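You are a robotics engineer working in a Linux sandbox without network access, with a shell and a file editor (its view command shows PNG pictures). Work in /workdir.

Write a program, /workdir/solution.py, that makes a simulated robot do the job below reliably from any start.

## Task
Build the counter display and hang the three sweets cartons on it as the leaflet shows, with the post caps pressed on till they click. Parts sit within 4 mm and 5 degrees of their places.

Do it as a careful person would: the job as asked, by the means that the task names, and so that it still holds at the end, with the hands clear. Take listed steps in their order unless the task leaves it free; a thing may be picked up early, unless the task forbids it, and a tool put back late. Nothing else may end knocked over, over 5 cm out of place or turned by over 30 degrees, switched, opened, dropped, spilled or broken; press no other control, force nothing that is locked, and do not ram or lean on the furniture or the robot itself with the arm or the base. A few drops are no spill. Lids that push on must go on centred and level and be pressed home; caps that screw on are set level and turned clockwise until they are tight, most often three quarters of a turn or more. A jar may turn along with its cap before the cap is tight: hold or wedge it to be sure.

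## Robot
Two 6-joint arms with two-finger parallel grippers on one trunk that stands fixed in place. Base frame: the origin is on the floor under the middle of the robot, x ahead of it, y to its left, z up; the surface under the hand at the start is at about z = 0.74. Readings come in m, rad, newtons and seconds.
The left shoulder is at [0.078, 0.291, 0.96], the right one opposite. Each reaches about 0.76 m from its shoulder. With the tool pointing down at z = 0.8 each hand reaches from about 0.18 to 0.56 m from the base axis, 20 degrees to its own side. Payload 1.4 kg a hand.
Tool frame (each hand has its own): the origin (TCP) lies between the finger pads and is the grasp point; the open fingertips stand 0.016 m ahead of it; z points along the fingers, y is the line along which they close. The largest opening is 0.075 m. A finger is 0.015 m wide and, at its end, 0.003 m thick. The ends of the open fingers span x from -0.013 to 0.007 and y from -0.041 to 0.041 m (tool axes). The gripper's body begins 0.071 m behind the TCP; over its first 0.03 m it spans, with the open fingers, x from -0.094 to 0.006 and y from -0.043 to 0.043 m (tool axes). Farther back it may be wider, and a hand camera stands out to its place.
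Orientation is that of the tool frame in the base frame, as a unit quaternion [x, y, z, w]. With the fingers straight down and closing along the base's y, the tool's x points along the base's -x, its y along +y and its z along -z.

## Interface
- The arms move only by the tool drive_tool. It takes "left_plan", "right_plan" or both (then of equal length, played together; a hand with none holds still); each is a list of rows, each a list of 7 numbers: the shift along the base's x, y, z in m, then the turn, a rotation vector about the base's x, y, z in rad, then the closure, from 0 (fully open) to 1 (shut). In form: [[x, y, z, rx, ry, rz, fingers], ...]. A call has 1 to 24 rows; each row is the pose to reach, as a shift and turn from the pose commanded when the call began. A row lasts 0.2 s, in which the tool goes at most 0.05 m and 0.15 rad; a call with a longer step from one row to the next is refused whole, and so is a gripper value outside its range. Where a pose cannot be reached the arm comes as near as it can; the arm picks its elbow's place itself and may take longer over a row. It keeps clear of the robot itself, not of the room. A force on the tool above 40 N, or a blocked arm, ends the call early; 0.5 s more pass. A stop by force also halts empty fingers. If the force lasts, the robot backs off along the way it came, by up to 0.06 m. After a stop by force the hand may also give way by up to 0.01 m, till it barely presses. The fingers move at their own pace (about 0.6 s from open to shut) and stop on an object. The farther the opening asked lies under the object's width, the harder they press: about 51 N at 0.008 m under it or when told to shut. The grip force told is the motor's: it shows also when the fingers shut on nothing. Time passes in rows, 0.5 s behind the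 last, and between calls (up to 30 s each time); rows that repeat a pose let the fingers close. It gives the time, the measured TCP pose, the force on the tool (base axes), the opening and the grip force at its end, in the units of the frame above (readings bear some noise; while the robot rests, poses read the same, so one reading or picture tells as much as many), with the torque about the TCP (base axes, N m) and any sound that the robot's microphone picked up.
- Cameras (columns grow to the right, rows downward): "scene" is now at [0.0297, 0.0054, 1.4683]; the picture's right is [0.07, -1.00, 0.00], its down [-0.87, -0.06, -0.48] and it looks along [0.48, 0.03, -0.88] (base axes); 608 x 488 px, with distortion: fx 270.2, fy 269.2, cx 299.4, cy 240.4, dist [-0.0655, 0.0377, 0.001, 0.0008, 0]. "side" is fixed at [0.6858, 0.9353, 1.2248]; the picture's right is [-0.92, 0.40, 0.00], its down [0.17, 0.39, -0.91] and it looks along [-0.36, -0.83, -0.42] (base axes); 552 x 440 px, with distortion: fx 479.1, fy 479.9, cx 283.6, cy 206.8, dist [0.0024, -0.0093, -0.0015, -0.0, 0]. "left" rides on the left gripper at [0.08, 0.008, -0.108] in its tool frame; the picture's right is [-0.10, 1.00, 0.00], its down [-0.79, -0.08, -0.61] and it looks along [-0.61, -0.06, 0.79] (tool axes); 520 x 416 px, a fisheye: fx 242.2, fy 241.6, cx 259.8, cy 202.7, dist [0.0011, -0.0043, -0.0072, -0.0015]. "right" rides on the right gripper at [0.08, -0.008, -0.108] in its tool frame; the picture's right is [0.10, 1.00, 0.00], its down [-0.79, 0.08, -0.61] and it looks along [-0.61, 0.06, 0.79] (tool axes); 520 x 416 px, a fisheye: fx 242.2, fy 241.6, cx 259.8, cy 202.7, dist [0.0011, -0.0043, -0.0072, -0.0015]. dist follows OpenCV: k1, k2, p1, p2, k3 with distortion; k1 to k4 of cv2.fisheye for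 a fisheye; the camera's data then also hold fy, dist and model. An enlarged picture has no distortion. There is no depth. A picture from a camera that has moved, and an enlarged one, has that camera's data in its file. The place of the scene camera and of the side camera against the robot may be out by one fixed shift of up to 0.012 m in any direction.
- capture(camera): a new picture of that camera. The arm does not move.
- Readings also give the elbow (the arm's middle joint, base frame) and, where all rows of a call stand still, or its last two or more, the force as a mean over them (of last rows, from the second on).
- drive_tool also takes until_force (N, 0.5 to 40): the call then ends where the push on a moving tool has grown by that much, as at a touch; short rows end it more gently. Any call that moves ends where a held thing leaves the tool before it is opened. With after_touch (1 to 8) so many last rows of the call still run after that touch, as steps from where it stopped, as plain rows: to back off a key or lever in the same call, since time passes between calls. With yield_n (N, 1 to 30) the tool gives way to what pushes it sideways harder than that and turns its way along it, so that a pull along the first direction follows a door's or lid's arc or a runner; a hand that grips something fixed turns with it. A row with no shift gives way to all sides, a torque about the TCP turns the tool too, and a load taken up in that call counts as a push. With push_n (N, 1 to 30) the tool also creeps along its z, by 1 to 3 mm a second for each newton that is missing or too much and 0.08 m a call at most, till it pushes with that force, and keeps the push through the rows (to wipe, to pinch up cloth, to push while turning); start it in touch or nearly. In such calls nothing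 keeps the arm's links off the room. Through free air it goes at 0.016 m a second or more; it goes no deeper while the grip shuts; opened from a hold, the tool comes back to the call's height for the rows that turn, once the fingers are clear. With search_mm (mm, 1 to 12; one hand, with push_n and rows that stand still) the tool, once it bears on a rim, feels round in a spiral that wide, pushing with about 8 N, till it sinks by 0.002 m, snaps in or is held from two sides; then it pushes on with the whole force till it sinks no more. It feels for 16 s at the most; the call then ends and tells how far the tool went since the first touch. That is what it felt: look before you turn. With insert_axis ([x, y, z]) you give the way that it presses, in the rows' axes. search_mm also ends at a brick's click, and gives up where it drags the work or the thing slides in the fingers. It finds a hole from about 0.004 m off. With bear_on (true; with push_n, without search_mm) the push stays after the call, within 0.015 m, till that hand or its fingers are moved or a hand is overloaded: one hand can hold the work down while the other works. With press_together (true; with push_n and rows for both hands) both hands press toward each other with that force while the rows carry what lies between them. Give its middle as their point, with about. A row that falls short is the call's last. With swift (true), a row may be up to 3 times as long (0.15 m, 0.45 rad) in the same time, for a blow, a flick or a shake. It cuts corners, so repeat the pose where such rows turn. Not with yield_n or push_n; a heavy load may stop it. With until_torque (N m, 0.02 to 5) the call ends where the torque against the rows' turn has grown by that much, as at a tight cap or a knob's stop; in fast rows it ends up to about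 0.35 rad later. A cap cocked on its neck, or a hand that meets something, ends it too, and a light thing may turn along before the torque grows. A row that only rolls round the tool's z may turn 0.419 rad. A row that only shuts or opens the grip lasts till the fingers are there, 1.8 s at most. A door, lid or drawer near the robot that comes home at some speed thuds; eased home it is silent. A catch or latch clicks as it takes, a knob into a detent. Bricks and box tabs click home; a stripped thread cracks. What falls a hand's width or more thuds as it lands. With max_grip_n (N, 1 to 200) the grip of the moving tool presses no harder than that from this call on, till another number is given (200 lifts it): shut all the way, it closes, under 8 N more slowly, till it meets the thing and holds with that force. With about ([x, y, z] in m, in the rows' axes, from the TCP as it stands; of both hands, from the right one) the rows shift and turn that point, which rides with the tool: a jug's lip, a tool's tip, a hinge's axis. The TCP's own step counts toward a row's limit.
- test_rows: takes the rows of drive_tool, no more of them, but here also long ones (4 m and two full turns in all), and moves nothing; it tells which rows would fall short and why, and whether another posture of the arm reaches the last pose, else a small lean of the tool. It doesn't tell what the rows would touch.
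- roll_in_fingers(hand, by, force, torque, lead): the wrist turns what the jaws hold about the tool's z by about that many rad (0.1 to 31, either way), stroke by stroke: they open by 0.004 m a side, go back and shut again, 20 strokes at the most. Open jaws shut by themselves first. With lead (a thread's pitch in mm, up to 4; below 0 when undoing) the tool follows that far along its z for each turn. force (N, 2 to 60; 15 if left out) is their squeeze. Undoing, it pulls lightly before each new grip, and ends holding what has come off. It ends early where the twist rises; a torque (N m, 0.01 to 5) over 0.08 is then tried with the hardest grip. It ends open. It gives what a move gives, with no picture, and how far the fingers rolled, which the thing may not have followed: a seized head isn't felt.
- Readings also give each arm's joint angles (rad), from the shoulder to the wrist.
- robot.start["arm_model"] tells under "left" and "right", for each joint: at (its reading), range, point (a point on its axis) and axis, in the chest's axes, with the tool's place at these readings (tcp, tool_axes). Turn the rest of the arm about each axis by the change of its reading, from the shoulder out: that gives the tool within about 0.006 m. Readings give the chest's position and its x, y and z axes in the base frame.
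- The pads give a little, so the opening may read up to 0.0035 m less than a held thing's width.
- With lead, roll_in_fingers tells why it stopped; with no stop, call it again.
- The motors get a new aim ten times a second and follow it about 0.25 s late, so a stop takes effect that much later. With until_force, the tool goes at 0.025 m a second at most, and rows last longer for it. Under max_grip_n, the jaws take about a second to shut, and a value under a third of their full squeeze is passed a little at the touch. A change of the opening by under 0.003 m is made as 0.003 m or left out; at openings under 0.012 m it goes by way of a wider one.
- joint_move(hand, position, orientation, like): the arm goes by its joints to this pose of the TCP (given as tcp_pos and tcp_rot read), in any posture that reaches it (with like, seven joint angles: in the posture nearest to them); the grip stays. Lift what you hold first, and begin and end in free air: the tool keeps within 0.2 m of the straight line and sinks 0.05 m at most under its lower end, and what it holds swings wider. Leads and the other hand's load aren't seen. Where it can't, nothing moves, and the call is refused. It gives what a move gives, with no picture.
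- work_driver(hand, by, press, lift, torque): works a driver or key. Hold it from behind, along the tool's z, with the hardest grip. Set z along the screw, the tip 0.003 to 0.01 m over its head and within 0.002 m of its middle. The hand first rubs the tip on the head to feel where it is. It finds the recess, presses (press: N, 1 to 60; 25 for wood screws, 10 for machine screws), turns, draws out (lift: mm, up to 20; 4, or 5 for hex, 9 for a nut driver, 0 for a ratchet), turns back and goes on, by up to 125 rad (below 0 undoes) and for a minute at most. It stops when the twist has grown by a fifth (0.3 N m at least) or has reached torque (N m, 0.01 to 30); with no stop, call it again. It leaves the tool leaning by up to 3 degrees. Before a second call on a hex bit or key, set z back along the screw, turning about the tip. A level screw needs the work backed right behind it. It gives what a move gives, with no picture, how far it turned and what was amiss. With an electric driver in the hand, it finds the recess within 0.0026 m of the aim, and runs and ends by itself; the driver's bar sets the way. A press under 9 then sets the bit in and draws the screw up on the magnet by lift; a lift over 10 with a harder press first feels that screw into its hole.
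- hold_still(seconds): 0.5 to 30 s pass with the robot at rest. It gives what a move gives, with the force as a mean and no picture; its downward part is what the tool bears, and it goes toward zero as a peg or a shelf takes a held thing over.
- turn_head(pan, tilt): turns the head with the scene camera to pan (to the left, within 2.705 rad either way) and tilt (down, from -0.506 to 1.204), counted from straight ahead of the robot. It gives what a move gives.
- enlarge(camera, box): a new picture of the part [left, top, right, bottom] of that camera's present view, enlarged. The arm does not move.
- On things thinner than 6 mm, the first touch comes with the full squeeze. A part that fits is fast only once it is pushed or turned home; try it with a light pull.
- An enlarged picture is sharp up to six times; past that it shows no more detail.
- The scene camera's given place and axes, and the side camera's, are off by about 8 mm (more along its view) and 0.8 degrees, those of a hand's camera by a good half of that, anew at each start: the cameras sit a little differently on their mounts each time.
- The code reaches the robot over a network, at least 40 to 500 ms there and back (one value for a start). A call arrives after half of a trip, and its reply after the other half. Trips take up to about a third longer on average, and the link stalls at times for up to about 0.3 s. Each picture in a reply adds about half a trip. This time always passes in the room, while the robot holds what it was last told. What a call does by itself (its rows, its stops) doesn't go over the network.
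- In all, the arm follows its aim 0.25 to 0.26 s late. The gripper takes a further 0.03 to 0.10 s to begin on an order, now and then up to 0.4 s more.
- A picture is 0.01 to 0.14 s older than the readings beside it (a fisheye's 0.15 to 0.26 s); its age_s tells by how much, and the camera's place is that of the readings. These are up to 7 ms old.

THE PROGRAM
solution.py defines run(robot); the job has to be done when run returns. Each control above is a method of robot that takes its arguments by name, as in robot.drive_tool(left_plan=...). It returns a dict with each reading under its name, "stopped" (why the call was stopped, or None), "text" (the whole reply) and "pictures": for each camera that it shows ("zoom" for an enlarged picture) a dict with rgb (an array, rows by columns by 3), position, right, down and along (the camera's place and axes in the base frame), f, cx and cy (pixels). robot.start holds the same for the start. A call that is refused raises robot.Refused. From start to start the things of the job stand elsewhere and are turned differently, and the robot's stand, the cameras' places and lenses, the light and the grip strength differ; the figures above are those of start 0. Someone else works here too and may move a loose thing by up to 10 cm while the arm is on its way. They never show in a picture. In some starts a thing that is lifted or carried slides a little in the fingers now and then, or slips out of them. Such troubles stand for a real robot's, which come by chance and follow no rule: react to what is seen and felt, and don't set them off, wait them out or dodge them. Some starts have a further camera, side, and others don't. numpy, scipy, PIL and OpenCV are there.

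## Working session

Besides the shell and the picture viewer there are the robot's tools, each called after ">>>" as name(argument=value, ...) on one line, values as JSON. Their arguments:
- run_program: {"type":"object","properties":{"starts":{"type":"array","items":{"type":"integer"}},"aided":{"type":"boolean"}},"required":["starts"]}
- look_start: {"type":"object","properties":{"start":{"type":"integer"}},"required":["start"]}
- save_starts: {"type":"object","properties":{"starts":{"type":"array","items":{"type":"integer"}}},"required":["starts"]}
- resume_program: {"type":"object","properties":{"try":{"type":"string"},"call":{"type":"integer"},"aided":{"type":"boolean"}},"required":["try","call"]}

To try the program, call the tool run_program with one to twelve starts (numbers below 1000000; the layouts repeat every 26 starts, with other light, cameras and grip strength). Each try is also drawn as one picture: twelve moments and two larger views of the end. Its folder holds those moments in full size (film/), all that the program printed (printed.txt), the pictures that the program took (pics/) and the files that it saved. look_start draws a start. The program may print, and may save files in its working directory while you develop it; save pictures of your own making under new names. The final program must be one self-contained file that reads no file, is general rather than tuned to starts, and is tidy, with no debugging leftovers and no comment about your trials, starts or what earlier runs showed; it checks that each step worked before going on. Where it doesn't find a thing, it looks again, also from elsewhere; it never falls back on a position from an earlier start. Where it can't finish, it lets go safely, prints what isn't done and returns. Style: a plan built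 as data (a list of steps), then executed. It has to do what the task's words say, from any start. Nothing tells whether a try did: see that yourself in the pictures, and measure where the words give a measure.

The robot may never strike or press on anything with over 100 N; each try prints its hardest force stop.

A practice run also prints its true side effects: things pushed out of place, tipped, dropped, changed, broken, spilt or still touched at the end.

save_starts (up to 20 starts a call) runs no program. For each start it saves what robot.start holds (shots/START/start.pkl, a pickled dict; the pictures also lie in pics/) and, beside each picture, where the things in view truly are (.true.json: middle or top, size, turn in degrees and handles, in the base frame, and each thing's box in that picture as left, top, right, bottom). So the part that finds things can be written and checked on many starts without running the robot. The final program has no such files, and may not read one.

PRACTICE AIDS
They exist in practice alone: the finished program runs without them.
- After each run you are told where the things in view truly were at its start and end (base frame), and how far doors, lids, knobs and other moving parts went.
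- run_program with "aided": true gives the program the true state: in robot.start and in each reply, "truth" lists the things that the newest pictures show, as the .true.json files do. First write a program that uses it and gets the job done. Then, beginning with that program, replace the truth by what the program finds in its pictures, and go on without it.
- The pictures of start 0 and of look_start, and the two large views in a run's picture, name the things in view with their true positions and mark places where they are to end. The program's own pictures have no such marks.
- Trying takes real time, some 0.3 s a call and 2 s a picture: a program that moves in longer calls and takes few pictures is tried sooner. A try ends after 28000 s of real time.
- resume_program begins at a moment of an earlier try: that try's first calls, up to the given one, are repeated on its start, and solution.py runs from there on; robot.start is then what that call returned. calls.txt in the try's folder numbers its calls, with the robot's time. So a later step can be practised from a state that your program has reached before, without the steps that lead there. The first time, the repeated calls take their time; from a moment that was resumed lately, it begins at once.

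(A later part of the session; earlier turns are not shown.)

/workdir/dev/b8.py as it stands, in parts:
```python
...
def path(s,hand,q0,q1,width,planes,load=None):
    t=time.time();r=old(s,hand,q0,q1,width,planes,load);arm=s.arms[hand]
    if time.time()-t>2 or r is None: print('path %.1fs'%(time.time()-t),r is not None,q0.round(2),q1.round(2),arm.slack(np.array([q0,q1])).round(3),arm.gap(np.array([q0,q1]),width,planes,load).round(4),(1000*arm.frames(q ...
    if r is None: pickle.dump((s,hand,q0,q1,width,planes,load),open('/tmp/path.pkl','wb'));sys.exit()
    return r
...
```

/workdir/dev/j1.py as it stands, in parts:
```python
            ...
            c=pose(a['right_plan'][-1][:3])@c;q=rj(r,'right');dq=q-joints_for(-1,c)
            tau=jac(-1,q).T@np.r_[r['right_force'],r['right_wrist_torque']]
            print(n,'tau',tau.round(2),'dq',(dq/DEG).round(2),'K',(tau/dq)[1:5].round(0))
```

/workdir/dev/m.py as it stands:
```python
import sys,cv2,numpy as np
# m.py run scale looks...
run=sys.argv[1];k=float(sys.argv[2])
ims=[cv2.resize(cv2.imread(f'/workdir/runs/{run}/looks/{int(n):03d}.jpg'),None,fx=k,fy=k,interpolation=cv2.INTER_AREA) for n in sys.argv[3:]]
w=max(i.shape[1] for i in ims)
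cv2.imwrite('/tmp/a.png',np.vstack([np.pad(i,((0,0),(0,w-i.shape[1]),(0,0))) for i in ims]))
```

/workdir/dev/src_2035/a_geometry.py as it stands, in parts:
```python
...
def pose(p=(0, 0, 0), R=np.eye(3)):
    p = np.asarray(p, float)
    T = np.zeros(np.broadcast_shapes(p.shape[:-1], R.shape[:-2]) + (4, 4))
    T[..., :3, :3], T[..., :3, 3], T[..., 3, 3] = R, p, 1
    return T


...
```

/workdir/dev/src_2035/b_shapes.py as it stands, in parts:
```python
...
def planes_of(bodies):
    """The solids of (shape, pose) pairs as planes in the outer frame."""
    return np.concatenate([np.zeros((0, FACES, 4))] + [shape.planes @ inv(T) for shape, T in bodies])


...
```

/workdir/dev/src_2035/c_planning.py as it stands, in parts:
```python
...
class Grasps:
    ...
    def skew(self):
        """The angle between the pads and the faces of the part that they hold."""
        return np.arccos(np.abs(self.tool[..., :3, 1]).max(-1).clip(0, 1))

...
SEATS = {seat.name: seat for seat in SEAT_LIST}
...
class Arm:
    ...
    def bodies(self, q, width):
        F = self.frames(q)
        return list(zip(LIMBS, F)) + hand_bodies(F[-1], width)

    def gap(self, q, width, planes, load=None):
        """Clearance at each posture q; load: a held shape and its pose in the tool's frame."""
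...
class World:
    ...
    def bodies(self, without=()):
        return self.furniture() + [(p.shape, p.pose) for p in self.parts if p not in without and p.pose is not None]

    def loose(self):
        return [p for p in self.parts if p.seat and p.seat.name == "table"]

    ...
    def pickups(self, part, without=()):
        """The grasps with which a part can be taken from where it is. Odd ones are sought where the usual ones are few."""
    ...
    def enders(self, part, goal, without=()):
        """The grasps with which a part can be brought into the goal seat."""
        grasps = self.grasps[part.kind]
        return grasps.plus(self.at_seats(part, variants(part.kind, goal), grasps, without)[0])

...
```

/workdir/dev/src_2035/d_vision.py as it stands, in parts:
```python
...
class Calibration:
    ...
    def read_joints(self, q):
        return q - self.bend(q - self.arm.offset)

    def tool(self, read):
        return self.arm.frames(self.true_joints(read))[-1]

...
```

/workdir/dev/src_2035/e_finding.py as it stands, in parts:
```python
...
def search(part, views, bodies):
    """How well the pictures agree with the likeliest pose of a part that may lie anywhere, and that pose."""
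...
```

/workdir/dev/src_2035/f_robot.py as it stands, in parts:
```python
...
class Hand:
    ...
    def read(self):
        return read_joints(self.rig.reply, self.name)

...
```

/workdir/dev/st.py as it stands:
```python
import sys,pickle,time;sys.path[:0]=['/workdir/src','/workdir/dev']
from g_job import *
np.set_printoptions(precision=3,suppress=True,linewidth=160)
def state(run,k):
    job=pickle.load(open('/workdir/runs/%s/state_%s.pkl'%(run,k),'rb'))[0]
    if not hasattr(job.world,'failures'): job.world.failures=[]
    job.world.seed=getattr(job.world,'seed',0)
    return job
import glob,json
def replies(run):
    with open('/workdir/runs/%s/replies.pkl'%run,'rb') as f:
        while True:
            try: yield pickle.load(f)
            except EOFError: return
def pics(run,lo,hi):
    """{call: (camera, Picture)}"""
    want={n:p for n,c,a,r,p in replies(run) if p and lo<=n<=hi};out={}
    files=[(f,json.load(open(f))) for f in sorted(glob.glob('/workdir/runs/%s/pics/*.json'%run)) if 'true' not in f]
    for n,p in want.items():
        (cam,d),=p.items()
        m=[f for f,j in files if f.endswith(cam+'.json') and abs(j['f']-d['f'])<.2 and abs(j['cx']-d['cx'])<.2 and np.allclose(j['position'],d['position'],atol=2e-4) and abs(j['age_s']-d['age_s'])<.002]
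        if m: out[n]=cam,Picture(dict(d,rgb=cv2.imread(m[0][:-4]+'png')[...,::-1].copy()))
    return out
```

View /tmp/a.png

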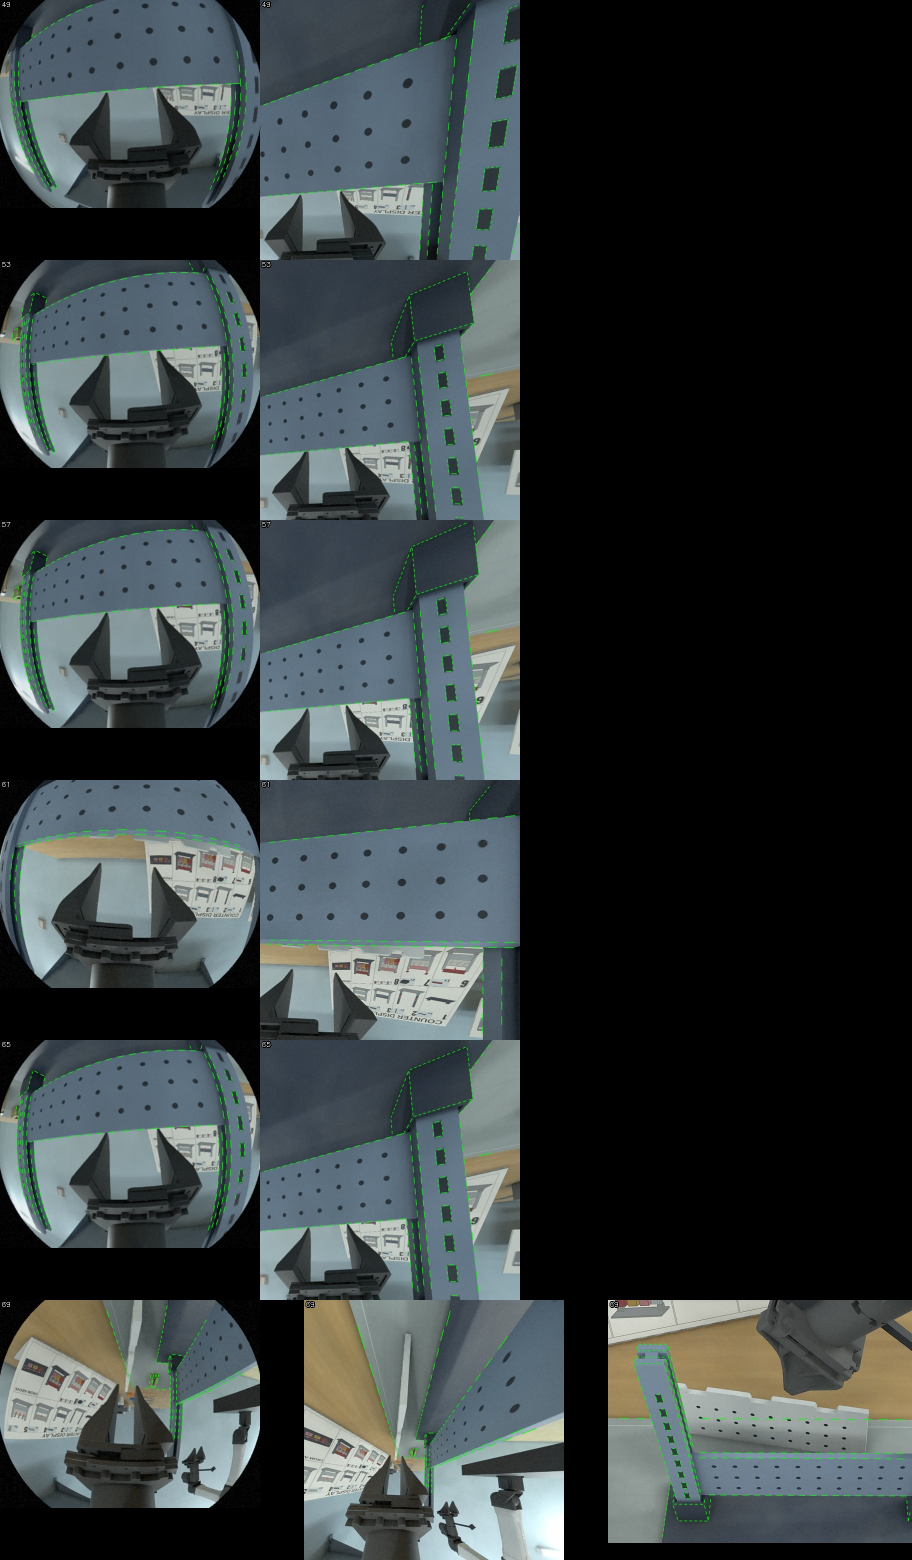

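```bash
cd /workdir/dev && cat > t47.py <<'E'
from st import *
for n,c,a,r,p in replies(sys.argv[1]):
    if n in map(int,sys.argv[2:]): print(n,c,{k:v for k,v in a.items() if 'plan' not in k},r['text'][:330].replace('\n',' | '),np.round(read_joints(r,'right'),2),np.round(read_joints(r,'left'),2))
E
python3 t47.py 033_start328 348 354 359 | cut -c1-700; grep -n "JOINT_LOW\|JOINT_HIGH\|FORE_ANGLE" ../src/a_geometry.py | head -5; cd ..; grep -v "miss\|MEM" runs/033_start329/trace.txt | cut -c1-200 | grep -n -A45 "STATE 6" | cut -c1-200
```

```text
348 drive_tool {} time_s: 548.9 | left_tcp_pos: [0.1797, 0.5388, 1.0617] | left_tcp_rot: [-0.514, 0.846, 0.074, 0.117] | left_force: [0.0, -0.8, -0.1] | left_wrist_torque: [0.04, 0.01, -0.01] | left_width: 0.0618 | left_finger_force: 0.1 | left_joint angles: [-1.103, -0.058, 0.0, 1.541, 1.381, 1.573, -0.01] | left_elbow: [0.0619, 0.304, 1.2242] | right_tcp_pos: [0 [ 0.5   0.71  0.4   1.4   0.89 -0.88] [-1.1  -0.06  1.54  1.38  1.57 -0.01]
354 drive_tool {} time_s: 551.8 | left_tcp_pos: [0.1797, 0.5387, 1.0617] | left_tcp_rot: [-0.514, 0.846, 0.074, 0.117] | left_force: [-0.1, 0.0, -0.2] | left_wrist_torque: [0.03, 0.04, 0.02] | left_width: 0.0618 | left_finger_force: 0.0 | left_joint angles: [-1.103, -0.058, 0.0, 1.541, 1.381, 1.573, -0.01] | left_elbow: [0.0619, 0.304, 1.2242] | right_tcp_pos: [0. [ 0.51  0.69  0.48  1.43  0.91 -0.86] [-1.1  -0.06  1.54  1.38  1.57 -0.01]
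359 drive_tool {} time_s: 557.3 | left_tcp_pos: [0.1797, 0.5387, 1.0617] | left_tcp_rot: [-0.514, 0.846, 0.074, 0.117] | left_force: [0.2, -0.3, 0.6] | left_wrist_torque: [0.0, 0.03, 0.03] | left_width: 0.0618 | left_finger_force: 0.0 | left_joint angles: [-1.103, -0.058, 0.0, 1.541, 1.381, 1.573, -0.01] | left_elbow: [0.0619, 0.304, 1.2242] | right_tcp_pos: [0.43 [-0.64  0.65  1.58  0.92  0.66 -0.8 ] [-1.1  -0.06  1.54  1.38  1.57 -0.01]
98:JOINT_LOW = np.array([-2.583, -1.5359, 0.035, -1.5359, 0.035, -2.0595])
99:JOINT_HIGH = np.array([3.019, 2.0595, 3.054, 1.5359, 3.1067, 2.0595])
101:FORE_ANGLE = np.arctan2(FOREARM[2], FOREARM[0])
130:    lean = FORE_ANGLE - np.arctan2(up - UPPER * np.cos(shoulder), out - UPPER * np.sin(shoulder))
165:[327 704/1141] STATE 6 call 327
166-[328 704/1162] look for hook left 0.58 [ 14. -36.  16.] [-143.  -16.   99.]
167-[332 732/1185] look067 l m0.55/194 cam[0.1 -0.7 -0.1 -0.1 -0.1 0.0]
168-[332 732/1191] found hook [26.0, -41.0, 42.0] ERR[1.0, 0.2, -1.9] yaw0 tilt 90/89 v1.00 m0.42(t89) v0.60 m0.44(t90) v0.60 m0.44(t90)
169-[332 732/1191] TROUBLE there is no way to get at the hook 
170-[334 744/1200] kit 0.59 0.58 [ 0.5  0.1  0.   0.  -0.   0. ]
171-[335 744/1221] look for hook left 0.57 [ 14. -36.  16.] [-103.   37.   93.]
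172-[340 767/1239] look069 l m0.59/409 cam[-1.0 -0.6 -0.5 0.1 0.1 0.1]
173-[340 767/1245] found hook [26.0, -41.0, 42.0] ERR[0.9, 0.2, -1.8] yaw0 tilt 90/89 v1.00 m0.45(t87) v0.60 m0.43(t90) v0.60 m0.43(t90)
174-[340 767/1245] TROUBLE there is no way to get at the hook 
175-[343 782/1256] kit 0.58 0.58 [ 0.5  0.1  0.   0.  -0.   0. ]
176-[344 782/1277] look for hook right 0.59 [ 14. -36.  16.] [-89.  -1.  87.]
177-[349 805/1296] look071 r m0.54/464 cam[-0.5 -0.7 -0.1 0.1 -0.0 0.0]
178-[349 805/1310] found hook [26.0, -41.0, 42.0] ERR[1.1, 0.4, -2.0] yaw0 tilt 90/89 v1.00 m0.35(t88) v0.58 m0.40(t90) v0.58 m0.40(t90)
179-[349 805/1310] TROUBLE there is no way to get at the hook 
180-[352 821/1323] kit 0.58 0.57 [ 0.5  0.1  0.   0.  -0.  -0. ]
181-[353 821/1344] look for hook left 0.53 [ 14. -36.  16.] [ -83. -105.  107.]
182-[357 845/1366] look073 l m0.59/240 cam[0.3 0.1 0.4 0.1 -0.1 -0.1]
183-[357 845/1375] found hook [26.0, -41.0, 42.0] ERR[1.1, 0.2, -2.0] yaw-0 tilt 89/89 v1.00 m0.46(t89) v0.60 m0.47(t89) v0.60 m0.46(t89)
184-[357 845/1375] TROUBLE there is no way to get at the hook 
185-[360 859/1387] kit 0.59 0.59 [ 0.5  0.1  0.   0.  -0.   0. ]
186-[361 859/1409] look for hook left 0.53 [ 14. -36.  16.] [-106.   70.  107.]
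187-[365 880/1430] look075 l m0.61/369 cam[-0.5 -0.2 -0.3 0.1 0.1 0.0]
188-[365 880/1435] found hook [26.0, -41.0, 42.0] ERR[0.9, 0.2, -1.7] yaw1 tilt 90/89 v1.00 m0.46(t89) v0.59 m0.46(t90) v0.58 m0.46(t90)
189-[365 880/1435] TROUBLE there is no way to get at the hook 
190-[367 893/1447] kit 0.58 0.58 [ 0.5  0.1  0.   0.  -0.   0. ]
191-[368 893/1465] look for hook left 0.55 [ 14. -36.  16.] [-87.  48.  96.]
192-[373 916/1484] look077 l m0.60/417 cam[-1.3 0.6 0.1 -0.1 0.0 0.1]
193-[373 916/1489] found hook [26.0, -41.0, 42.0] ERR[0.9, 0.2, -1.8] yaw1 tilt 90/89 v1.00 m0.47(t89) v0.58 m0.47(t90) v0.58 m0.47(t90)
194-[373 916/1489] TROUBLE there is no way to get at the hook 
195-[376 930/1500] kit 0.58 0.58 [ 0.5  0.1  0.   0.  -0.   0. ]
196-[377 930/1517] look for hook left 0.59 [ 14. -36.  16.] [-111.  -69.   88.]
197-[381 954/1535] look079 l m0.61/224 cam[-1.0 -0.6 0.7 -0.1 -0.0 -0.3]
198-[381 954/1542] found hook [26.0, -41.0, 42.0] ERR[1.1, 0.4, -2.0] yaw0 tilt 90/89 v1.00 m0.44(t90) v0.58 m0.45(t90) v0.58 m0.45(t90)
199-[381 954/1542] TROUBLE there is no way to get at the hook 
200-[384 968/1553] kit 0.58 0.58 [ 0.5  0.1  0.   0.  -0.   0. ]
201-[385 968/1576] look for hook right 0.53 [ 14. -36.  16.] [-65.  28.  82.]
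202-[390 992/1599] look081 r m0.53/421 cam[-0.2 0.3 -0.4 -0.1 -0.0 -0.1]
203-[390 992/1605] found hook [26.0, -41.0, 42.0] ERR[1.2, 0.4, -2.0] yaw-0 tilt 90/89 v1.00 m0.37(t89) v0.60 m0.41(t90) v0.60 m0.41(t90)
204-[390 992/1605] TROUBLE there is no way to get at the hook 
```

```bash
cd /workdir/dev && python3 - <<'E'
from st import *
for n,c,a,r,p in replies('033_start328'):
    if n in (348,354,359): print(n,r['text'][r['text'].index('chest'):][-700:].replace('\n',' | ') if 'chest' in r['text'] else r['text'][-600:], r['right_force'], r['right_tcp_pos'])
E
cd ..; grep -v "miss\|MEM" runs/033_start329/trace.txt | cut -c1-200 | sed -n '118,165p'; cd dev;  python3 m.py 033_start329 0.6 67 71 2>&1 | tail -3
```

```text
348 chest position: [0.0, 0.0001, 0.9599] | chest axes: [[1.0, 0.0, 0.0], [0.0, 1.0, 0.0], [0.0, 0.0, 1.0]] | head pan, tilt: [0.0, 0.948] [-1.8, -0.2, -3.2] [0.456, 0.0064, 1.1226]
354 chest position: [0.0, 0.0001, 0.9599] | chest axes: [[1.0, 0.0, 0.0], [0.0, 1.0, 0.0], [0.0, 0.0, 1.0]] | head pan, tilt: [0.0, 0.948] [1.7, 0.4, -2.5] [0.4414, 0.0025, 1.1091]
359 chest position: [0.0, 0.0001, 0.9599] | chest axes: [[1.0, 0.0, 0.0], [0.0, 1.0, 0.0], [0.0, 0.0, 1.0]] | head pan, tilt: [0.0, 0.948] [-0.9, 1.5, -1.8] [0.4308, -0.4374, 0.8661]
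[252 478/792] STATE 5 call 252
[253 478/795] leg hook 1.9 right at [-26.0, 0.0, -25.0] z [0.71, 0.0, -0.71] w4 -> notch 1 [25.0, 0.0, 192.0]
[257 488/806] look051 r m0.59/395 cam[0.9 0.5 -0.2 0.1 0.1 -0.0] | hook q0.56 d[0.3 0.3 -0.2 0.1 0.0 -0.1] ERR[2.0, 0.3, 0.8] yaw-0 tilt 0/1
[258 494/809]    drive right 6 {'until_force': 12} F [-1.0, 0.0, 0.7] w 0.0165 0.1 
[260 497/812]    drive right 1 {'max_grip_n': 50.0} F [-0.9, 0.3, 0.2] w 0.0025 52.4 
[262 502/818] present hook
[265 502/824] look052 r m0.59/398 cam[-0.1 -0.6 -0.3 0.1 0.1 -0.1] | hook q0.51 d[-0.2 -0.1 -0.7 -0.4 -0.0 0.1] ERR[1.2, 1.0, -0.2] yaw0 tilt 24/24
[265 502/827] holds 0.56 0.55 [ 0. -0.  0.  0. -0. -0.]
[265 502/827] leg hook 1.9 right at [-26.0, 0.0, -25.0] z [0.71, 0.0, -0.71] w4 -> notch 1 [25.0, 0.0, 192.0]
[266 511/833]    drive right 14 {} F [-1.3, -1.6, 0.1] w 0.0 40.4 stopped in row 14 (right hand): the held thing left the tool; the commanded pose is now the measured one heard: thud
[267 513/836] TROUBLE the hook slipped out of the right hand 
[268 516/838]    drive right 5 {'until_force': 8} F [-0.7, 0.0, -0.2] w 0.0 40.0 
[272 525/848] kit 0.57 0.56 [ 0.5  0.1  0.   0.  -0.   0. ]
[280 525/873] hunch 0.23 [ 24. -38.  41.]
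[280 525/873] found hook None  v1.00 m0.19(t0) v1.00 m0.19(t0) v1.00 m0.14(t0)
[280 525/873] look for hook right 0.41 [ 62. -36.  16.] [-76. -74. 102.]
[283 550/891] look054 r m0.60/259 cam[0.4 -0.3 -0.2 0.1 -0.2 0.1]
[283 550/911] hunch 0.26 [ 26. -41.  42.]
[283 550/911] found hook None  v1.00 m0.20(t0) v1.00 m0.19(t0) v1.00 m0.19(t0)
[283 550/911] look for hook right 0.53 [ 86. -36.  16.] [  74. -178.  160.]
[288 573/932] look056 r m0.57/461 cam[-0.8 1.7 -0.8 0.1 0.2 0.1]
[288 573/954] hunch 0.27 [ 26. -41.  42.]
[288 573/954] found hook None  v1.00 m0.27(t0) v1.00 m0.25(t0) v1.00 m0.20(t0)
[288 573/955] look for hook left 0.26 [ 86. -36.  16.] [ 44. 187. 140.]
[293 601/977] look058 l m0.56/581 cam[-0.9 1.5 0.2 0.1 0.2 -0.0]
[293 601/1003] hunch 0.27 [ 26. -41.  42.]
[293 601/1003] found hook None  v1.00 m0.27(t0) v1.00 m0.25(t0) v0.58 m0.46(t90)
[293 601/1005] look for hook right 0.2 [ 86. -36.  16.] [  21. -234.  119.]
[298 633/1031] look060 r m0.55/470 cam[0.5 0.8 -0.8 0.2 -0.0 0.1]
[298 633/1049] found hook [26.0, -41.0, 42.0] ERR[1.0, 0.2, -1.9] yaw0 tilt 89/89 v1.00 m0.27(t0) v1.00 m0.25(t0) v0.61 m0.50(t89)
[300 654/1063] leg hook 3.1 right at [-26.0, 0.0, -25.0] z [0.71, 0.0, -0.71] w4 -> notch 1 [25.0, 0.0, 192.0]
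[304 660/1073] look062 r m0.59/327 cam[-0.0 0.4 -0.0 0.1 -0.2 -0.0] | hook q0.56 d[0.5 0.0 -0.2 0.4 -0.1 -0.2] ERR[2.1, 0.0, 0.8] yaw-0 tilt 0/1
[305 666/1076]    drive right 7 {'until_force': 12} F [-0.4, -0.3, 1.6] w 0.0165 0.1 
[308 671/1080]    drive right 1 {'max_grip_n': 50.0} F [-0.3, -0.6, 0.5] w 0.0025 51.4 
[310 678/1090] present hook
[313 678/1096] look063 r m0.55/508 cam[-0.0 0.9 -0.5 0.1 -0.2 0.1] | hook q0.52 d[0.8 -0.2 -0.7 0.5 -0.6 0.0] ERR[0.4, 0.9, 1.1] yaw0 tilt 25/25
[313 678/1100] holds 0.61 0.61 [-0.  0.  0.  0. -0.  0.]
[313 678/1100] leg hook 3.1 right at [-26.0, 0.0, -25.0] z [0.71, 0.0, -0.71] w4 -> notch 1 [25.0, 0.0, 192.0]
[316 687/1111] look064 r m0.59/313 cam[0.2 0.7 0.0 -0.0 -0.0 0.0] | hook q0.62 d[-0.1 0.0 0.0 -0.0 0.2 0.0] ERR[1.3, 0.5, 0.2] yaw0 tilt 5/4 | notched q0.52 d[-0.6 0.1 0.4 0.1 0.3 -0.1] ERR[-0.3, 0.1,
[316 687/1111] holds 0.72 0.72 [-1.  0.  0. -0. -0.  0.]
[320 696/1122] probe 9.2
[321 697/1124] entered -0.5 [ 0.1  0.6 -0.5  2.   2.2 -1.8]
[323 697/1129] look065 r m0.58/294 cam[-0.4 0.3 0.8 0.0 -0.2 0.0] | hook q0.63 d[-2.1 -0.0 -1.3 -0.1 3.1 0.1] ERR[-0.1, 0.1, -1.5] yaw0 tilt 3/1 | notched q0.61 d[0.6 -0.2 -0.5 0.0 -0.4 0.2] ERR[0.3, 
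[323 697/1130] holds 0.65 0.64 [-0.  1.  0. -1. -0.  0.]
[323 697/1130] astride [  3.3 -19.9]
[327 704/1141] look066 r m0.54/376 cam[0.1 -0.2 0.1 -0.0 -0.1 0.0] | hook q0.45 d[0.3 0.1 0.6 -0.0 0.8 -0.5] ERR[2.1, 0.1, -0.0] yaw0 tilt 0/1
[327 704/1141] sits hook [ 0.3  0.1  0.6  0.   0.8 -0.5]
[327 704/1141] STATE 6 call 327
```

View /tmp/a.png

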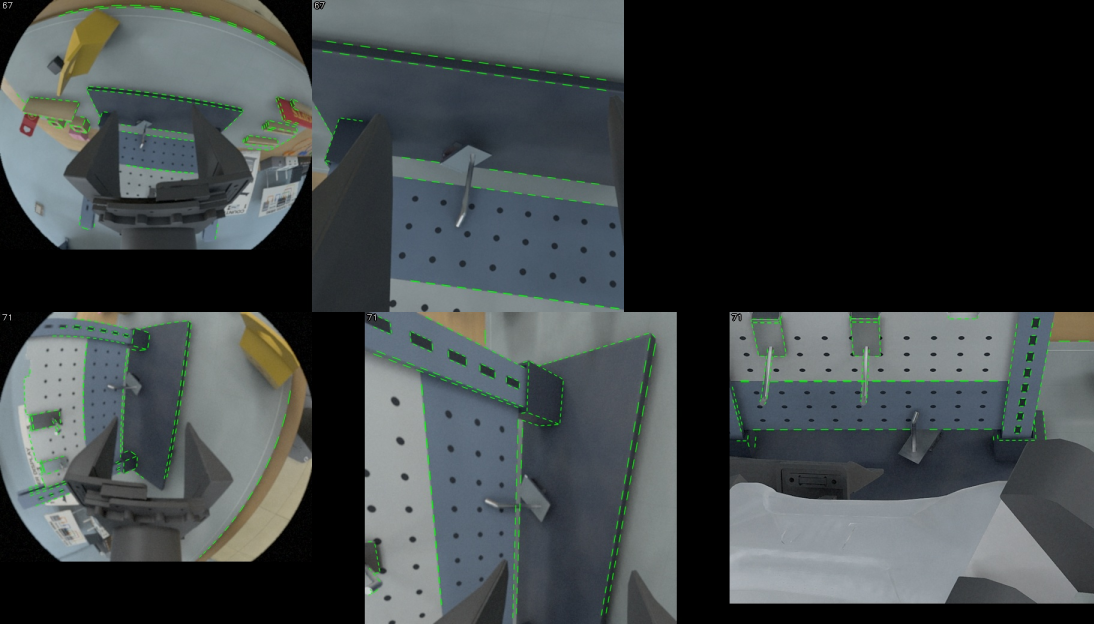

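```bash
cd /workdir && sed -n 178,262p src/c_planning.py | cut -c1-170; cd dev; cat > t48.py <<'E'
from st import *
job=state('033_start329',6);w=job.world;p=[p for p in w.loose() if p.kind=='hook'][0]
print((p.pose[:3,3]*1e3).round(),p.pose[:3,:3].round(2),p.seat.way)
print('gap',gap(p.shape,pose(np.arange(0,60,5)[:,None]*MM*Z)@p.pose,planes_of(w.bodies([p])[2:]))*1e3)
g=w.pickups(p);print(len(g))
for k in np.argsort(g.cost)[:8]: print('   ',round(float(g.cost[k]),1),g.hand[k],(g.tool[k,:3,3]*1e3).round(),(p.pose@g.tool[k])[:3,2].round(2),(p.pose@g.tool[k])[:3,1].round(2),round(float(g.skew[k]/DEG)))
print(len(w.enders(p,SEATS['notch 2'])))
E
OMP_NUM_THREADS=1 python3 t48.py
```

```text
# ---------------------------------------------------------------- parts and their seats

@dataclass
class Seat:
    """A place where a part stays by itself, with the way out of it as shifts (mm) from there."""
    name: str
    pose: np.ndarray
    way: tuple
    cost: float = 0.0
    mates: tuple = ()   # the seats of the parts that make this one
    mouth: float = 0    # how far (mm) above the seat the part first meets a rim that it has to pass

    def poses(self):
        leaning = self.pose @ HOOK_LEAN if self.way == HOOK_WAY else self.pose
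        return [self.pose] + [at(*shift) @ leaning for shift in self.way]


@dataclass(eq=False)
class Part:
    name: str
    kind: str
    pose: np.ndarray
    seat: Seat = None
    colour: str = None
    clicked: bool = False
    belief: float = 0.0     # how strongly the pictures have shown that it is the way round that its pose says
    missed: tuple = ()      # the spots at which a close look did not find it
    last: np.ndarray = None     # the pose of its middle when it first got lost since it was last taken

    @property
    def shape(self):
        return SHAPES[self.kind]

    @property
    def middle(self):
        return apply(self.pose, self.shape.centre)

    def lay(self, T, seat=None):
        self.pose, self.seat = T, seat or resting(T)

    def lose(self):
        self.last = self.pose @ pose(self.shape.centre) if self.last is None else self.last
        self.pose, self.seat, self.belief = None, None, 0.0


def up(*heights):
    return tuple((0, 0, z) for z in heights)


# A hook goes on with its top leaning toward the board, so that its lip is sure to pass behind.
HOOK_WAY, HOOK_LEAN = ((0, 0, 26), (-12, 0, 32)), at(0.8, 0, -17) @ turn(Y, 4.5) @ at(z=17)
PEG_WAY = ((0, 0, 7), (-12, 0, 7), (-22, 0, 12), (-42, 0, 12))
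SEAT_LIST = [
    Seat("mat", at(), ()),
    *[Seat(f"holder {i}", at(x, y, 0), up(50), mouth=30) for i, (x, y) in enumerate(HOLDERS)],
    *[Seat(f"rack {kind}", at(x, RACK_Y, 0), up(37), mouth=17) for kind, x in RACKS.items()],
    *[Seat(f"rail {i}", at(0, y, RAIL_TOP), HOOK_WAY, mouth=17) for i, y in enumerate(RAIL_Y)],
    *[Seat(f"socket {i}", at(POST_X, s * POST_Y, 10), up(50), mates=("mat",), mouth=35) for i, s in enumerate((1, -1))],
    *[Seat(f"grooves {kind}", at(POST_X, 0, z), up(POST_TOP + 12 - z), mates=("socket 0", "socket 1"), mouth=POST_TOP - z)
      for kind, z in (("plain", 45), ("notched", 115), ("sign", 200))],
    *[Seat(f"notch {i}", at(POST_X, y, 192), HOOK_WAY, mates=("grooves notched",), mouth=17) for i, y in enumerate(NOTCHES)],
    *[Seat(f"top {i}", at(POST_X, s * POST_Y, POST_TOP - 8), up(20), mates=(f"socket {i}",), mouth=8) for i, s in enumerate((1, -1))],
    *[Seat(f"peg {i}", at(POST_X - 37, y, 76), PEG_WAY, mates=(f"notch {i}",)) for i, y in enumerate(NOTCHES)],
]
SEATS = {seat.name: seat for seat in SEAT_LIST}


def resting(T, cost=0.0):
    return Seat("table", T, up(35), cost)


def dropped(shape, xy, R):
    """Poses with the shape's middle over xy, lowered until it touches the table, the mat or what is fixed on it."""
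    T = pose(np.c_[xy, np.zeros(len(xy))], R) @ pose(-shape.centre)
    P = apply(T, np.vstack([shape.corners, shape.points[::3]]))
    floor = np.full(P.shape[:2], TABLE_Z * MM)
    for hull in MAT.hulls + STANDS.hulls + FOOT.hulls:
        low, high = hull.min(0), hull.max(0)
        if (xy.min(0) - shape.radius < high[:2]).all() and (xy.max(0) + shape.radius > low[:2]).all():
            floor = np.maximum(floor, np.where(((P[..., :2] > low[:2]) & (P[..., :2] < high[:2])).all(-1), high[2], -1))
    T[:, 2, 3] += (floor - P[..., 2]).max(1)
    return T


def half_turn(axis, z=0):
[ 42. -50.  16.] [[ 0.01  0.51  0.86]
 [-0.    0.86 -0.51]
 [-1.    0.    0.01]] ((0, 0, 35),)
gap [-0.144  0.705  0.678  0.652  0.625 -2.003 -2.514 -2.487 -2.879 -2.852 -2.825 -2.798]
0
131
```

```bash
cd /workdir && grep -v "MEM" runs/033_start332/trace.txt | cut -c1-210 | grep -A200 "STATE 12" | head -90
```

```text
[445 765/1323] STATE 12 call 445
[446 765/1327] leg red carton 8.1 right at [0.0, 1.0, 42.0] z [0.0, -0.34, -0.94] w34 -> table [-112.0, -147.0, 0.0]
[447 772/1331]       miss r 17 [-1.5, 0.5, 1.8] [0.2, -0.1, 0.3] dq [0.21, -0.52, 0.13, 0.25, -0.1, -0.12]
[450 772/1335] look088 r m0.49/290 cam[0.2 -0.4 -0.8 0.2 -0.1 -0.1]
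[450 772/1340] found red carton [-186.0, -125.0, 48.0] ERR[-0.1, -0.1, -0.0] yaw-0 tilt 0/0 v0.77 m0.61(t0) v0.77 m0.61(t0) v0.77 m0.61(t0)
[451 781/1345]    drive right 7 {'until_force': 12} F [0.7, -0.2, 1.2] w 0.0464 0.1 
[451 781/1345]       miss r 7 [0.7, -0.7, 0.5] [-0.0, -0.0, 0.1] dq [-0.17, -0.07, -0.07, 0.18, -0.01, -0.24]
[452 783/1347]    drive right 1 {'max_grip_n': 12.0} F [-0.3, -0.9, -0.3] w 0.0335 10.0 
[453 784/1349]       miss r 4 [1.3, -2.0, -0.5] [-0.1, 0.1, -0.2] dq [-0.46, 0.13, -0.05, 0.15, -0.04, -0.24]
[455 784/1353] look090 r m0.51/300 cam[0.9 0.1 0.1 0.0 0.1 -0.2] | carton q0.51 d[0.9 -0.4 -0.7 0.5 -0.3 -0.1] ERR[-0.6, 0.1, -0.0] yaw-0 tilt 1/0
[455 784/1353] leg red carton 8.1 right at [0.0, 1.0, 42.0] z [0.0, -0.34, -0.94] w34 -> table [-112.0, -147.0, 0.0]
[456 790/1360]    drive right 14 {} F [-0.1, 1.4, 5.6] w 0.0027 13.6 stopped in row 12 (right hand): the held thing left the tool; the commanded pose is now the measured one
[456 790/1360]       miss r 14 [-5.4, 16.6, 5.3] [2.3, -0.3, 11.3] dq [1.42, -1.31, 0.75, -2.36, -4.82, -8.87]
[457 792/1363] TROUBLE the right arm did not get through: stopped in row 12 (right hand): the held thing left the tool; the commanded pose is now the measured one 
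[458 792/1365] kit 0.55 0.55 [ 0.3  0.3  0.   0.  -0.  -0. ]
[461 792/1372] look091 r m0.36/434 cam[0.9 -0.3 -0.6 -0.1 0.2 0.1] | carton q0.10 d[-0.3 -0.1 -1.7 -4.2 0.5 -0.3] ERR[21.0, 2.3, 36.1] yaw-0 tilt 2/13
[464 792/1379] look092 r m0.45/328 cam[0.5 -0.2 -0.4 -0.1 0.2 0.1] | carton q0.13 d[2.4 -14.3 0.2 9.7 4.1 -0.7] ERR[21.0, 2.2, 36.2] yaw-0 tilt 2/13
[464 792/1386] holds 0.09 0.25 [  1.   0. -40.  -3.  -1.   2.]
[467 792/1399] look093 r m0.41/388 cam[0.8 -0.2 -0.5 -0.1 0.2 0.1] | carton q0.17 d[-0.1 -6.0 4.9 5.4 0.6 -1.3] ERR[21.1, 2.6, 36.0] yaw-0 tilt 2/13
[470 792/1407] look094 r m0.41/376 cam[0.6 -0.1 -0.5 -0.1 0.2 0.1] | carton q0.16 d[0.2 -8.2 5.1 4.6 0.7 -0.7] ERR[21.1, 2.6, 35.9] yaw-0 tilt 2/13
[471 792/1411] leg red carton 6.1 right at [-1.0, 1.0, 43.0] z [-0.0, -0.35, -0.94] w34 -> table [-126.0, -50.0, 0.0]
[472 808/1418]       miss r 7 [2.0, -33.2, 2.5] [-9.5, -1.7, 1.0] dq [-0.2, -0.21, -0.17, 5.31, 7.13, -3.32]
[472 808/1418] TROUBLE the right arm did not get through: None 
[473 808/1420] kit 0.54 0.54 [-0.4  0.5  0.  -0.   0.  -0.2]
[474 808/1423] leg red carton 6.1 right at [-1.0, 1.0, 43.0] z [-0.0, -0.35, -0.94] w34 -> table [-155.0, 55.0, 0.0]
[475 811/1428]       miss r 6 [1.3, 5.6, -4.5] [2.4, -1.7, 0.8] dq [0.32, -1.09, 3.39, -5.36, 0.18, -0.48]
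[476 813/1430]       miss r 2 [-1.8, 17.9, 0.6] [5.0, 1.4, -1.4] dq [-0.02, 0.12, -0.1, -2.95, -3.36, 2.33]
[477 815/1433]       miss r 3 [-1.3, 4.1, 0.1] [0.7, -0.1, -0.3] dq [0.32, 0.06, -0.11, -0.45, -0.11, 0.73]
[477 815/1433] TROUBLE the red carton slipped out of the right hand 
[478 818/1439]    drive right 6 {'until_force': 8} F [0.4, 0.4, -1.2] w 0.0027 12.1 
[478 818/1439]       miss r 6 [-4.8, -1.5, -3.5] [-0.1, 1.4, 0.3] dq [-0.01, -0.02, 0.7, 0.03, -1.22, -0.03]
[481 826/1449]       miss r 25 [0.0, 0.5, 0.5] [-0.3, -0.0, -0.1] dq [0.11, -0.31, 0.2, -0.17, 0.14, 0.15]
[482 826/1450] kit 0.57 0.57 [ 0.3  0.2  0.  -0.  -0.  -0. ]
[490 826/1461] found red carton [-269.0, 56.0, 39.0] ERR[-5.3, -0.3, 8.7] yaw5 tilt 170/26 v1.00 m0.27(t5) v1.00 m0.25(t5) v0.80 m0.56(t170)
[491 826/1469] leg red carton 11.0 left at [0.0, -0.0, 30.0] z [0.0, 0.17, 0.98] w34 -> air [-106.0, -129.0, 304.0]
[492 842/1476]       miss l 20 [0.7, 0.1, -0.1] [-0.1, -0.2, 0.3] dq [-0.08, -0.04, 0.05, -0.09, 0.12, 0.21]
[495 842/1481] look096 l m0.60/158 cam[0.0 -1.7 -0.2 -0.2 -0.1 0.1]
[495 842/1482] found red carton None  v1.00 m0.10(t171) v-9.59 m0.13(t170) v-9.59 m0.14(t170)
[495 842/1482] TROUBLE the red carton is not where it was 
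[496 849/1487]       miss l 17 [0.2, 0.9, -0.3] [-0.1, 0.4, -0.2] dq [0.16, 0.41, -0.33, 0.18, 0.31, -0.14]
[497 849/1489] kit 0.57 0.57 [ 0.4  0.2  0.  -0.  -0.  -0. ]
[505 849/1502] found red carton [-270.0, 56.0, 38.0] ERR[-5.8, -0.2, 8.4] yaw5 tilt 169/26 v1.00 m0.29(t5) v1.00 m0.26(t5) v0.80 m0.56(t169)
[506 849/1511] leg red carton 11.2 right at [0.0, 1.0, 30.0] z [0.0, 0.0, 1.0] w34 -> air [-96.0, 38.0, 337.0]
[508 867/1522]       miss r 25 [-1.7, 2.2, 1.0] [0.4, 0.4, -0.1] dq [0.14, 0.03, -0.13, -0.09, -0.54, 0.35]
[511 867/1527] look099 r m0.55/173 cam[0.0 0.3 0.8 -0.1 -0.1 0.0]
[511 867/1528] found red carton None  v1.00 m0.12(t165) v0.31 m0.17(t28) v0.16 m0.19(t22)
[511 867/1528] TROUBLE the red carton is not where it was 
[513 878/1538]       miss r 27 [2.4, -2.4, -0.8] [-0.1, -0.1, 0.1] dq [0.22, 0.5, -0.25, -0.4, 0.02, 0.15]
[514 878/1540] kit 0.57 0.57 [ 0.3  0.2  0.  -0.  -0.  -0. ]
[522 878/1553] hunch 0.22 [-269.   56.   39.]
[522 878/1553] found red carton None  v1.00 m0.28(t5) v1.00 m0.27(t5) v0.79 m0.56(t170)
[522 878/1553] look for red carton left 0.62 [-250.   60.   16.] [-169.  151.   95.]
[523 889/1560]       miss l 15 [-1.8, -0.6, 0.2] [-0.2, -0.1, 0.1] dq [0.02, -0.35, 0.67, -0.51, -0.25, 0.09]
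[526 889/1564] look102 l m0.61/216 cam[0.7 0.5 -0.5 0.0 -0.0 0.1]
[526 889/1568] found red carton None  v1.00 m0.24(t5) v1.00 m0.24(t5) v1.00 m0.24(t5)
[526 889/1569] look for red carton left 0.35 [-130.  180.   16.] [ 19. 183. 136.]
[527 898/1576]       miss l 11 [-0.2, 0.6, 0.2] [0.1, -0.3, -0.0] dq [-0.07, -0.14, 0.14, -0.15, 0.05, -0.21]
[530 898/1580] look104 l m0.61/573 cam[0.2 -0.7 0.6 0.1 -0.1 0.3]
[530 898/1586] found red carton None  v1.00 m0.25(t5) v1.00 m0.20(t5) v1.00 m0.18(t4)
[530 898/1587] look for red carton right 0.33 [ 62. -36.  16.] [ 108. -238.  135.]
[531 908/1597]       miss l 14 [0.3, -1.2, -1.5] [-0.3, -0.1, 0.5] dq [-0.0, -0.1, 0.42, -0.1, -0.13, 0.54]
[532 912/1601]       miss r 18 [-0.4, 0.9, 0.7] [-0.2, -0.1, 0.3] dq [0.12, -0.04, -0.21, 0.31, 0.22, -0.24]
[535 912/1606] look106 r m0.49/569 cam[1.0 0.9 0.5 0.1 -0.1 0.0]
[535 912/1619] found red carton None  v1.00 m0.24(t5) v1.00 m0.22(t5) v1.00 m0.18(t4)
[535 912/1621] look for red carton left 0.32 [  14. -276.   16.] [-138.  400.  100.]
[536 927/1635]       miss r 18 [-0.6, -0.0, -1.6] [0.1, -0.3, -0.4] dq [-0.3, -0.2, 0.56, -0.4, -0.26, 0.15]
[537 932/1641]       miss l 19 [-0.7, -0.4, 1.0] [-0.3, -0.2, -0.1] dq [-0.04, -0.59, 0.27, 0.04, -0.3, -0.12]
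[539 932/1643] look108 l m0.74/227 cam[-0.6 -0.2 -0.4 0.1 -0.1 -0.1]
[539 932/1652] found red carton None  v1.00 m0.24(t5) v1.00 m0.22(t5) v1.00 m0.18(t4)
[539 932/1653] look for red carton right 0.25 [  14. -276.   16.] [  -2. -425.  187.]
[540 946/1666]       miss l 19 [1.4, 1.8, 0.1] [0.1, 0.5, -0.5] dq [0.4, 0.59, -0.59, 0.11, 0.45, -0.26]
[541 951/1670]       miss r 22 [-0.4, 0.4, 0.2] [-0.1, -0.1, 0.1] dq [0.1, -0.24, 0.34, -0.25, 0.12, -0.02]
[544 951/1674] look110 r m0.67/345 cam[0.7 0.4 -0.6 0.1 0.0 0.1]
[544 951/1684] found red carton None  v1.00 m0.24(t5) v1.00 m0.22(t5) v1.00 m0.18(t4)
[545 966/1695]       miss r 22 [1.3, 0.2, -0.5] [-0.2, 0.0, 0.6] dq [0.33, -0.09, 0.22, -0.28, 0.03, -0.31]
[554 966/1707] hunch 0.18 [-261.   54.   39.]
[554 966/1707] found red carton None  v1.00 m0.28(t5) v1.00 m0.27(t6) v1.00 m0.24(t5)
[554 966/1707] look for red carton left 0.6 [-250.   60.   16.] [-201.   69.  113.]
[555 979/1715]       miss l 24 [-0.7, -1.5, 0.2] [0.2, 0.4, 0.6] dq [0.08, 0.58, -0.8, 0.69, -0.22, 0.65]
[558 979/1719] look113 l m0.70/100 cam[0.3 0.0 0.5 -0.1 0.1 0.0]
[558 979/1722] found red carton None  v1.00 m0.24(t5) v1.00 m0.11(t1) v1.00 m0.08(t1)
[558 979/1723] look for red carton left 0.28 [62. 60. 16.] [-161.  122.   80.]
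[559 988/1729]       miss l 14 [0.5, 0.3, -0.6] [0.5, -0.1, -0.1] dq [0.23, 0.14, -0.16, 0.09, 0.56, -0.07]
[562 988/1732] look115 l m0.55/455 cam[0.1 -0.7 0.2 0.1 -0.1 0.2]
[562 988/1737] found red carton None  v1.00 m0.23(t5) v1.00 m0.11(t1) v1.00 m0.08(t1)
[562 988/1738] look for red carton left 0.25 [ 62. 108.  16.] [ 70. 165. 117.]
[563 999/1747]       miss l 19 [-0.0, -0.2, 0.4] [0.1, -0.3, 0.1] dq [0.05, -0.65, 1.09, -0.79, 0.12, 0.2]
[566 999/1751] look117 l m0.53/577 cam[-0.5 -0.1 -0.5 0.1 -0.1 0.1]
[566 999/1755] found red carton None  v1.00 m0.22(t5) v1.00 m0.20(t6) v1.00 m0.08(t1)
[566 999/1756] look for red carton right 0.29 [ 62. -84.  16.] [  65. -195.  105.]
```

```bash
cd /workdir && cat > dev/t49.py <<'E'
import glob,re,os,sys
n=0;tot=0
for d in sorted(glob.glob('/workdir/runs/02[468]*')+glob.glob('/workdir/runs/03[23]*')):
    if not os.path.exists(d+'/trace.txt'): continue
    L=[l for l in open(d+'/trace.txt') if 'miss' not in l and 'MEM' not in l];tot+=1
    ok='Not done' not in open(d+'/printed.txt').read()
    out=[]
    for i,l in enumerate(L):
        if 'left the tool' in l and 'drive' in l:
            k=next((re.search(r'leg (.*?) [\d.]+ .*-> (\w+)',x) for x in L[i::-1] if ' leg ' in x),None)
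            slip=any('slipped out' in x for x in L[i:i+2])
            f=next((x for x in L[i:] if ' found '+k[1] in x and 'None' not in x),'')
            m=re.search(r'(\[[-\d., ]+\]) ERR.*tilt (\d+/\d+)',f)
            nt=0
            for x in L[i+2:]:
                if 'STATE' in x: break
                nt+='TROUBLE' in x
            out.append('%s>%s %s %s T%d'%(k[1].split()[0],k[2],'OUT' if slip else 'slid',(m[1].replace('.0','').replace(' ','')+m[2]) if m and slip else '',nt))
    if out: print(os.path.basename(d)[:3],d[-3:],'ok ' if ok else 'FAIL',' | '.join(out));n+=1
print(n,tot)
E
python3 dev/t49.py | cut -c1-260
```

```text
024 224 FAIL post>socket slid  T5 | post>air OUT  T0
026 287 ok  plain>grooves OUT [-34,68,13]90/90 T1 | yellow>peg OUT [-107,-20,48]0/0 T0
026 292 FAIL sign>grooves OUT [20,189,3]90/90 T7
026 295 ok  cap>table OUT [-73,71,16]3/155 T0
028 299 ok  plain>grooves OUT [80,-155,23]84/84 T2 | hook>notch OUT [-218,-105,7]92/90 T0 | cap>top OUT [-95,-33,8]9/180 T2 | red>peg OUT [-102,68,48]0/0 T0
028 302 FAIL notched>grooves OUT [-93,-373,51]81/0 T5
028 303 ok  red>peg OUT [-156,32,15]90/90 T1 | red>peg OUT [-30,227,23]91/90 T0
028 309 FAIL hook>air OUT [-270,-16,21]66/1 T7
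032 315 ok  sign>air OUT [-103,-50,3]90/90 T0
032 319 ok  cap>top OUT [-16,34,17]180/180 T0 | cap>table OUT [37,-384,8]0/0 T1 | cap>top OUT [-13,-179,8]180/180 T0
032 322 ok  hook>notch OUT [-78,-231,33]90/90 T0 | sign>grooves OUT [-107,273,42]169/63 T0
033 328 FAIL plain>air OUT [-28,307,32]1/0 T0 | notched>grooves OUT [109,121,43]0/0 T7 | notched>grooves OUT [117,51,42]0/0 T6
033 329 FAIL hook>notch OUT [-33,-205,33]90/90 T0 | hook>notch OUT [26,-41,42]89/89 T0
033 332 FAIL red>table slid  T7
033 333 ok  cap>top OUT [-2,143,17]0/0 T0 | red>peg OUT [-115,94,48]0/0 T0
033 335 ok  hook>notch OUT [-92,-91,9]93/90 T0 | cap>top OUT [-19,191,8]0/0 T0 | yellow>peg OUT [-147,-124,17]90/90 T0
16 60
```

```bash
cd /workdir/dev && python3 m.py 033_start332 0.5 91 93 96 99 2>&1 | tail -3
```

```text
(no output)
```

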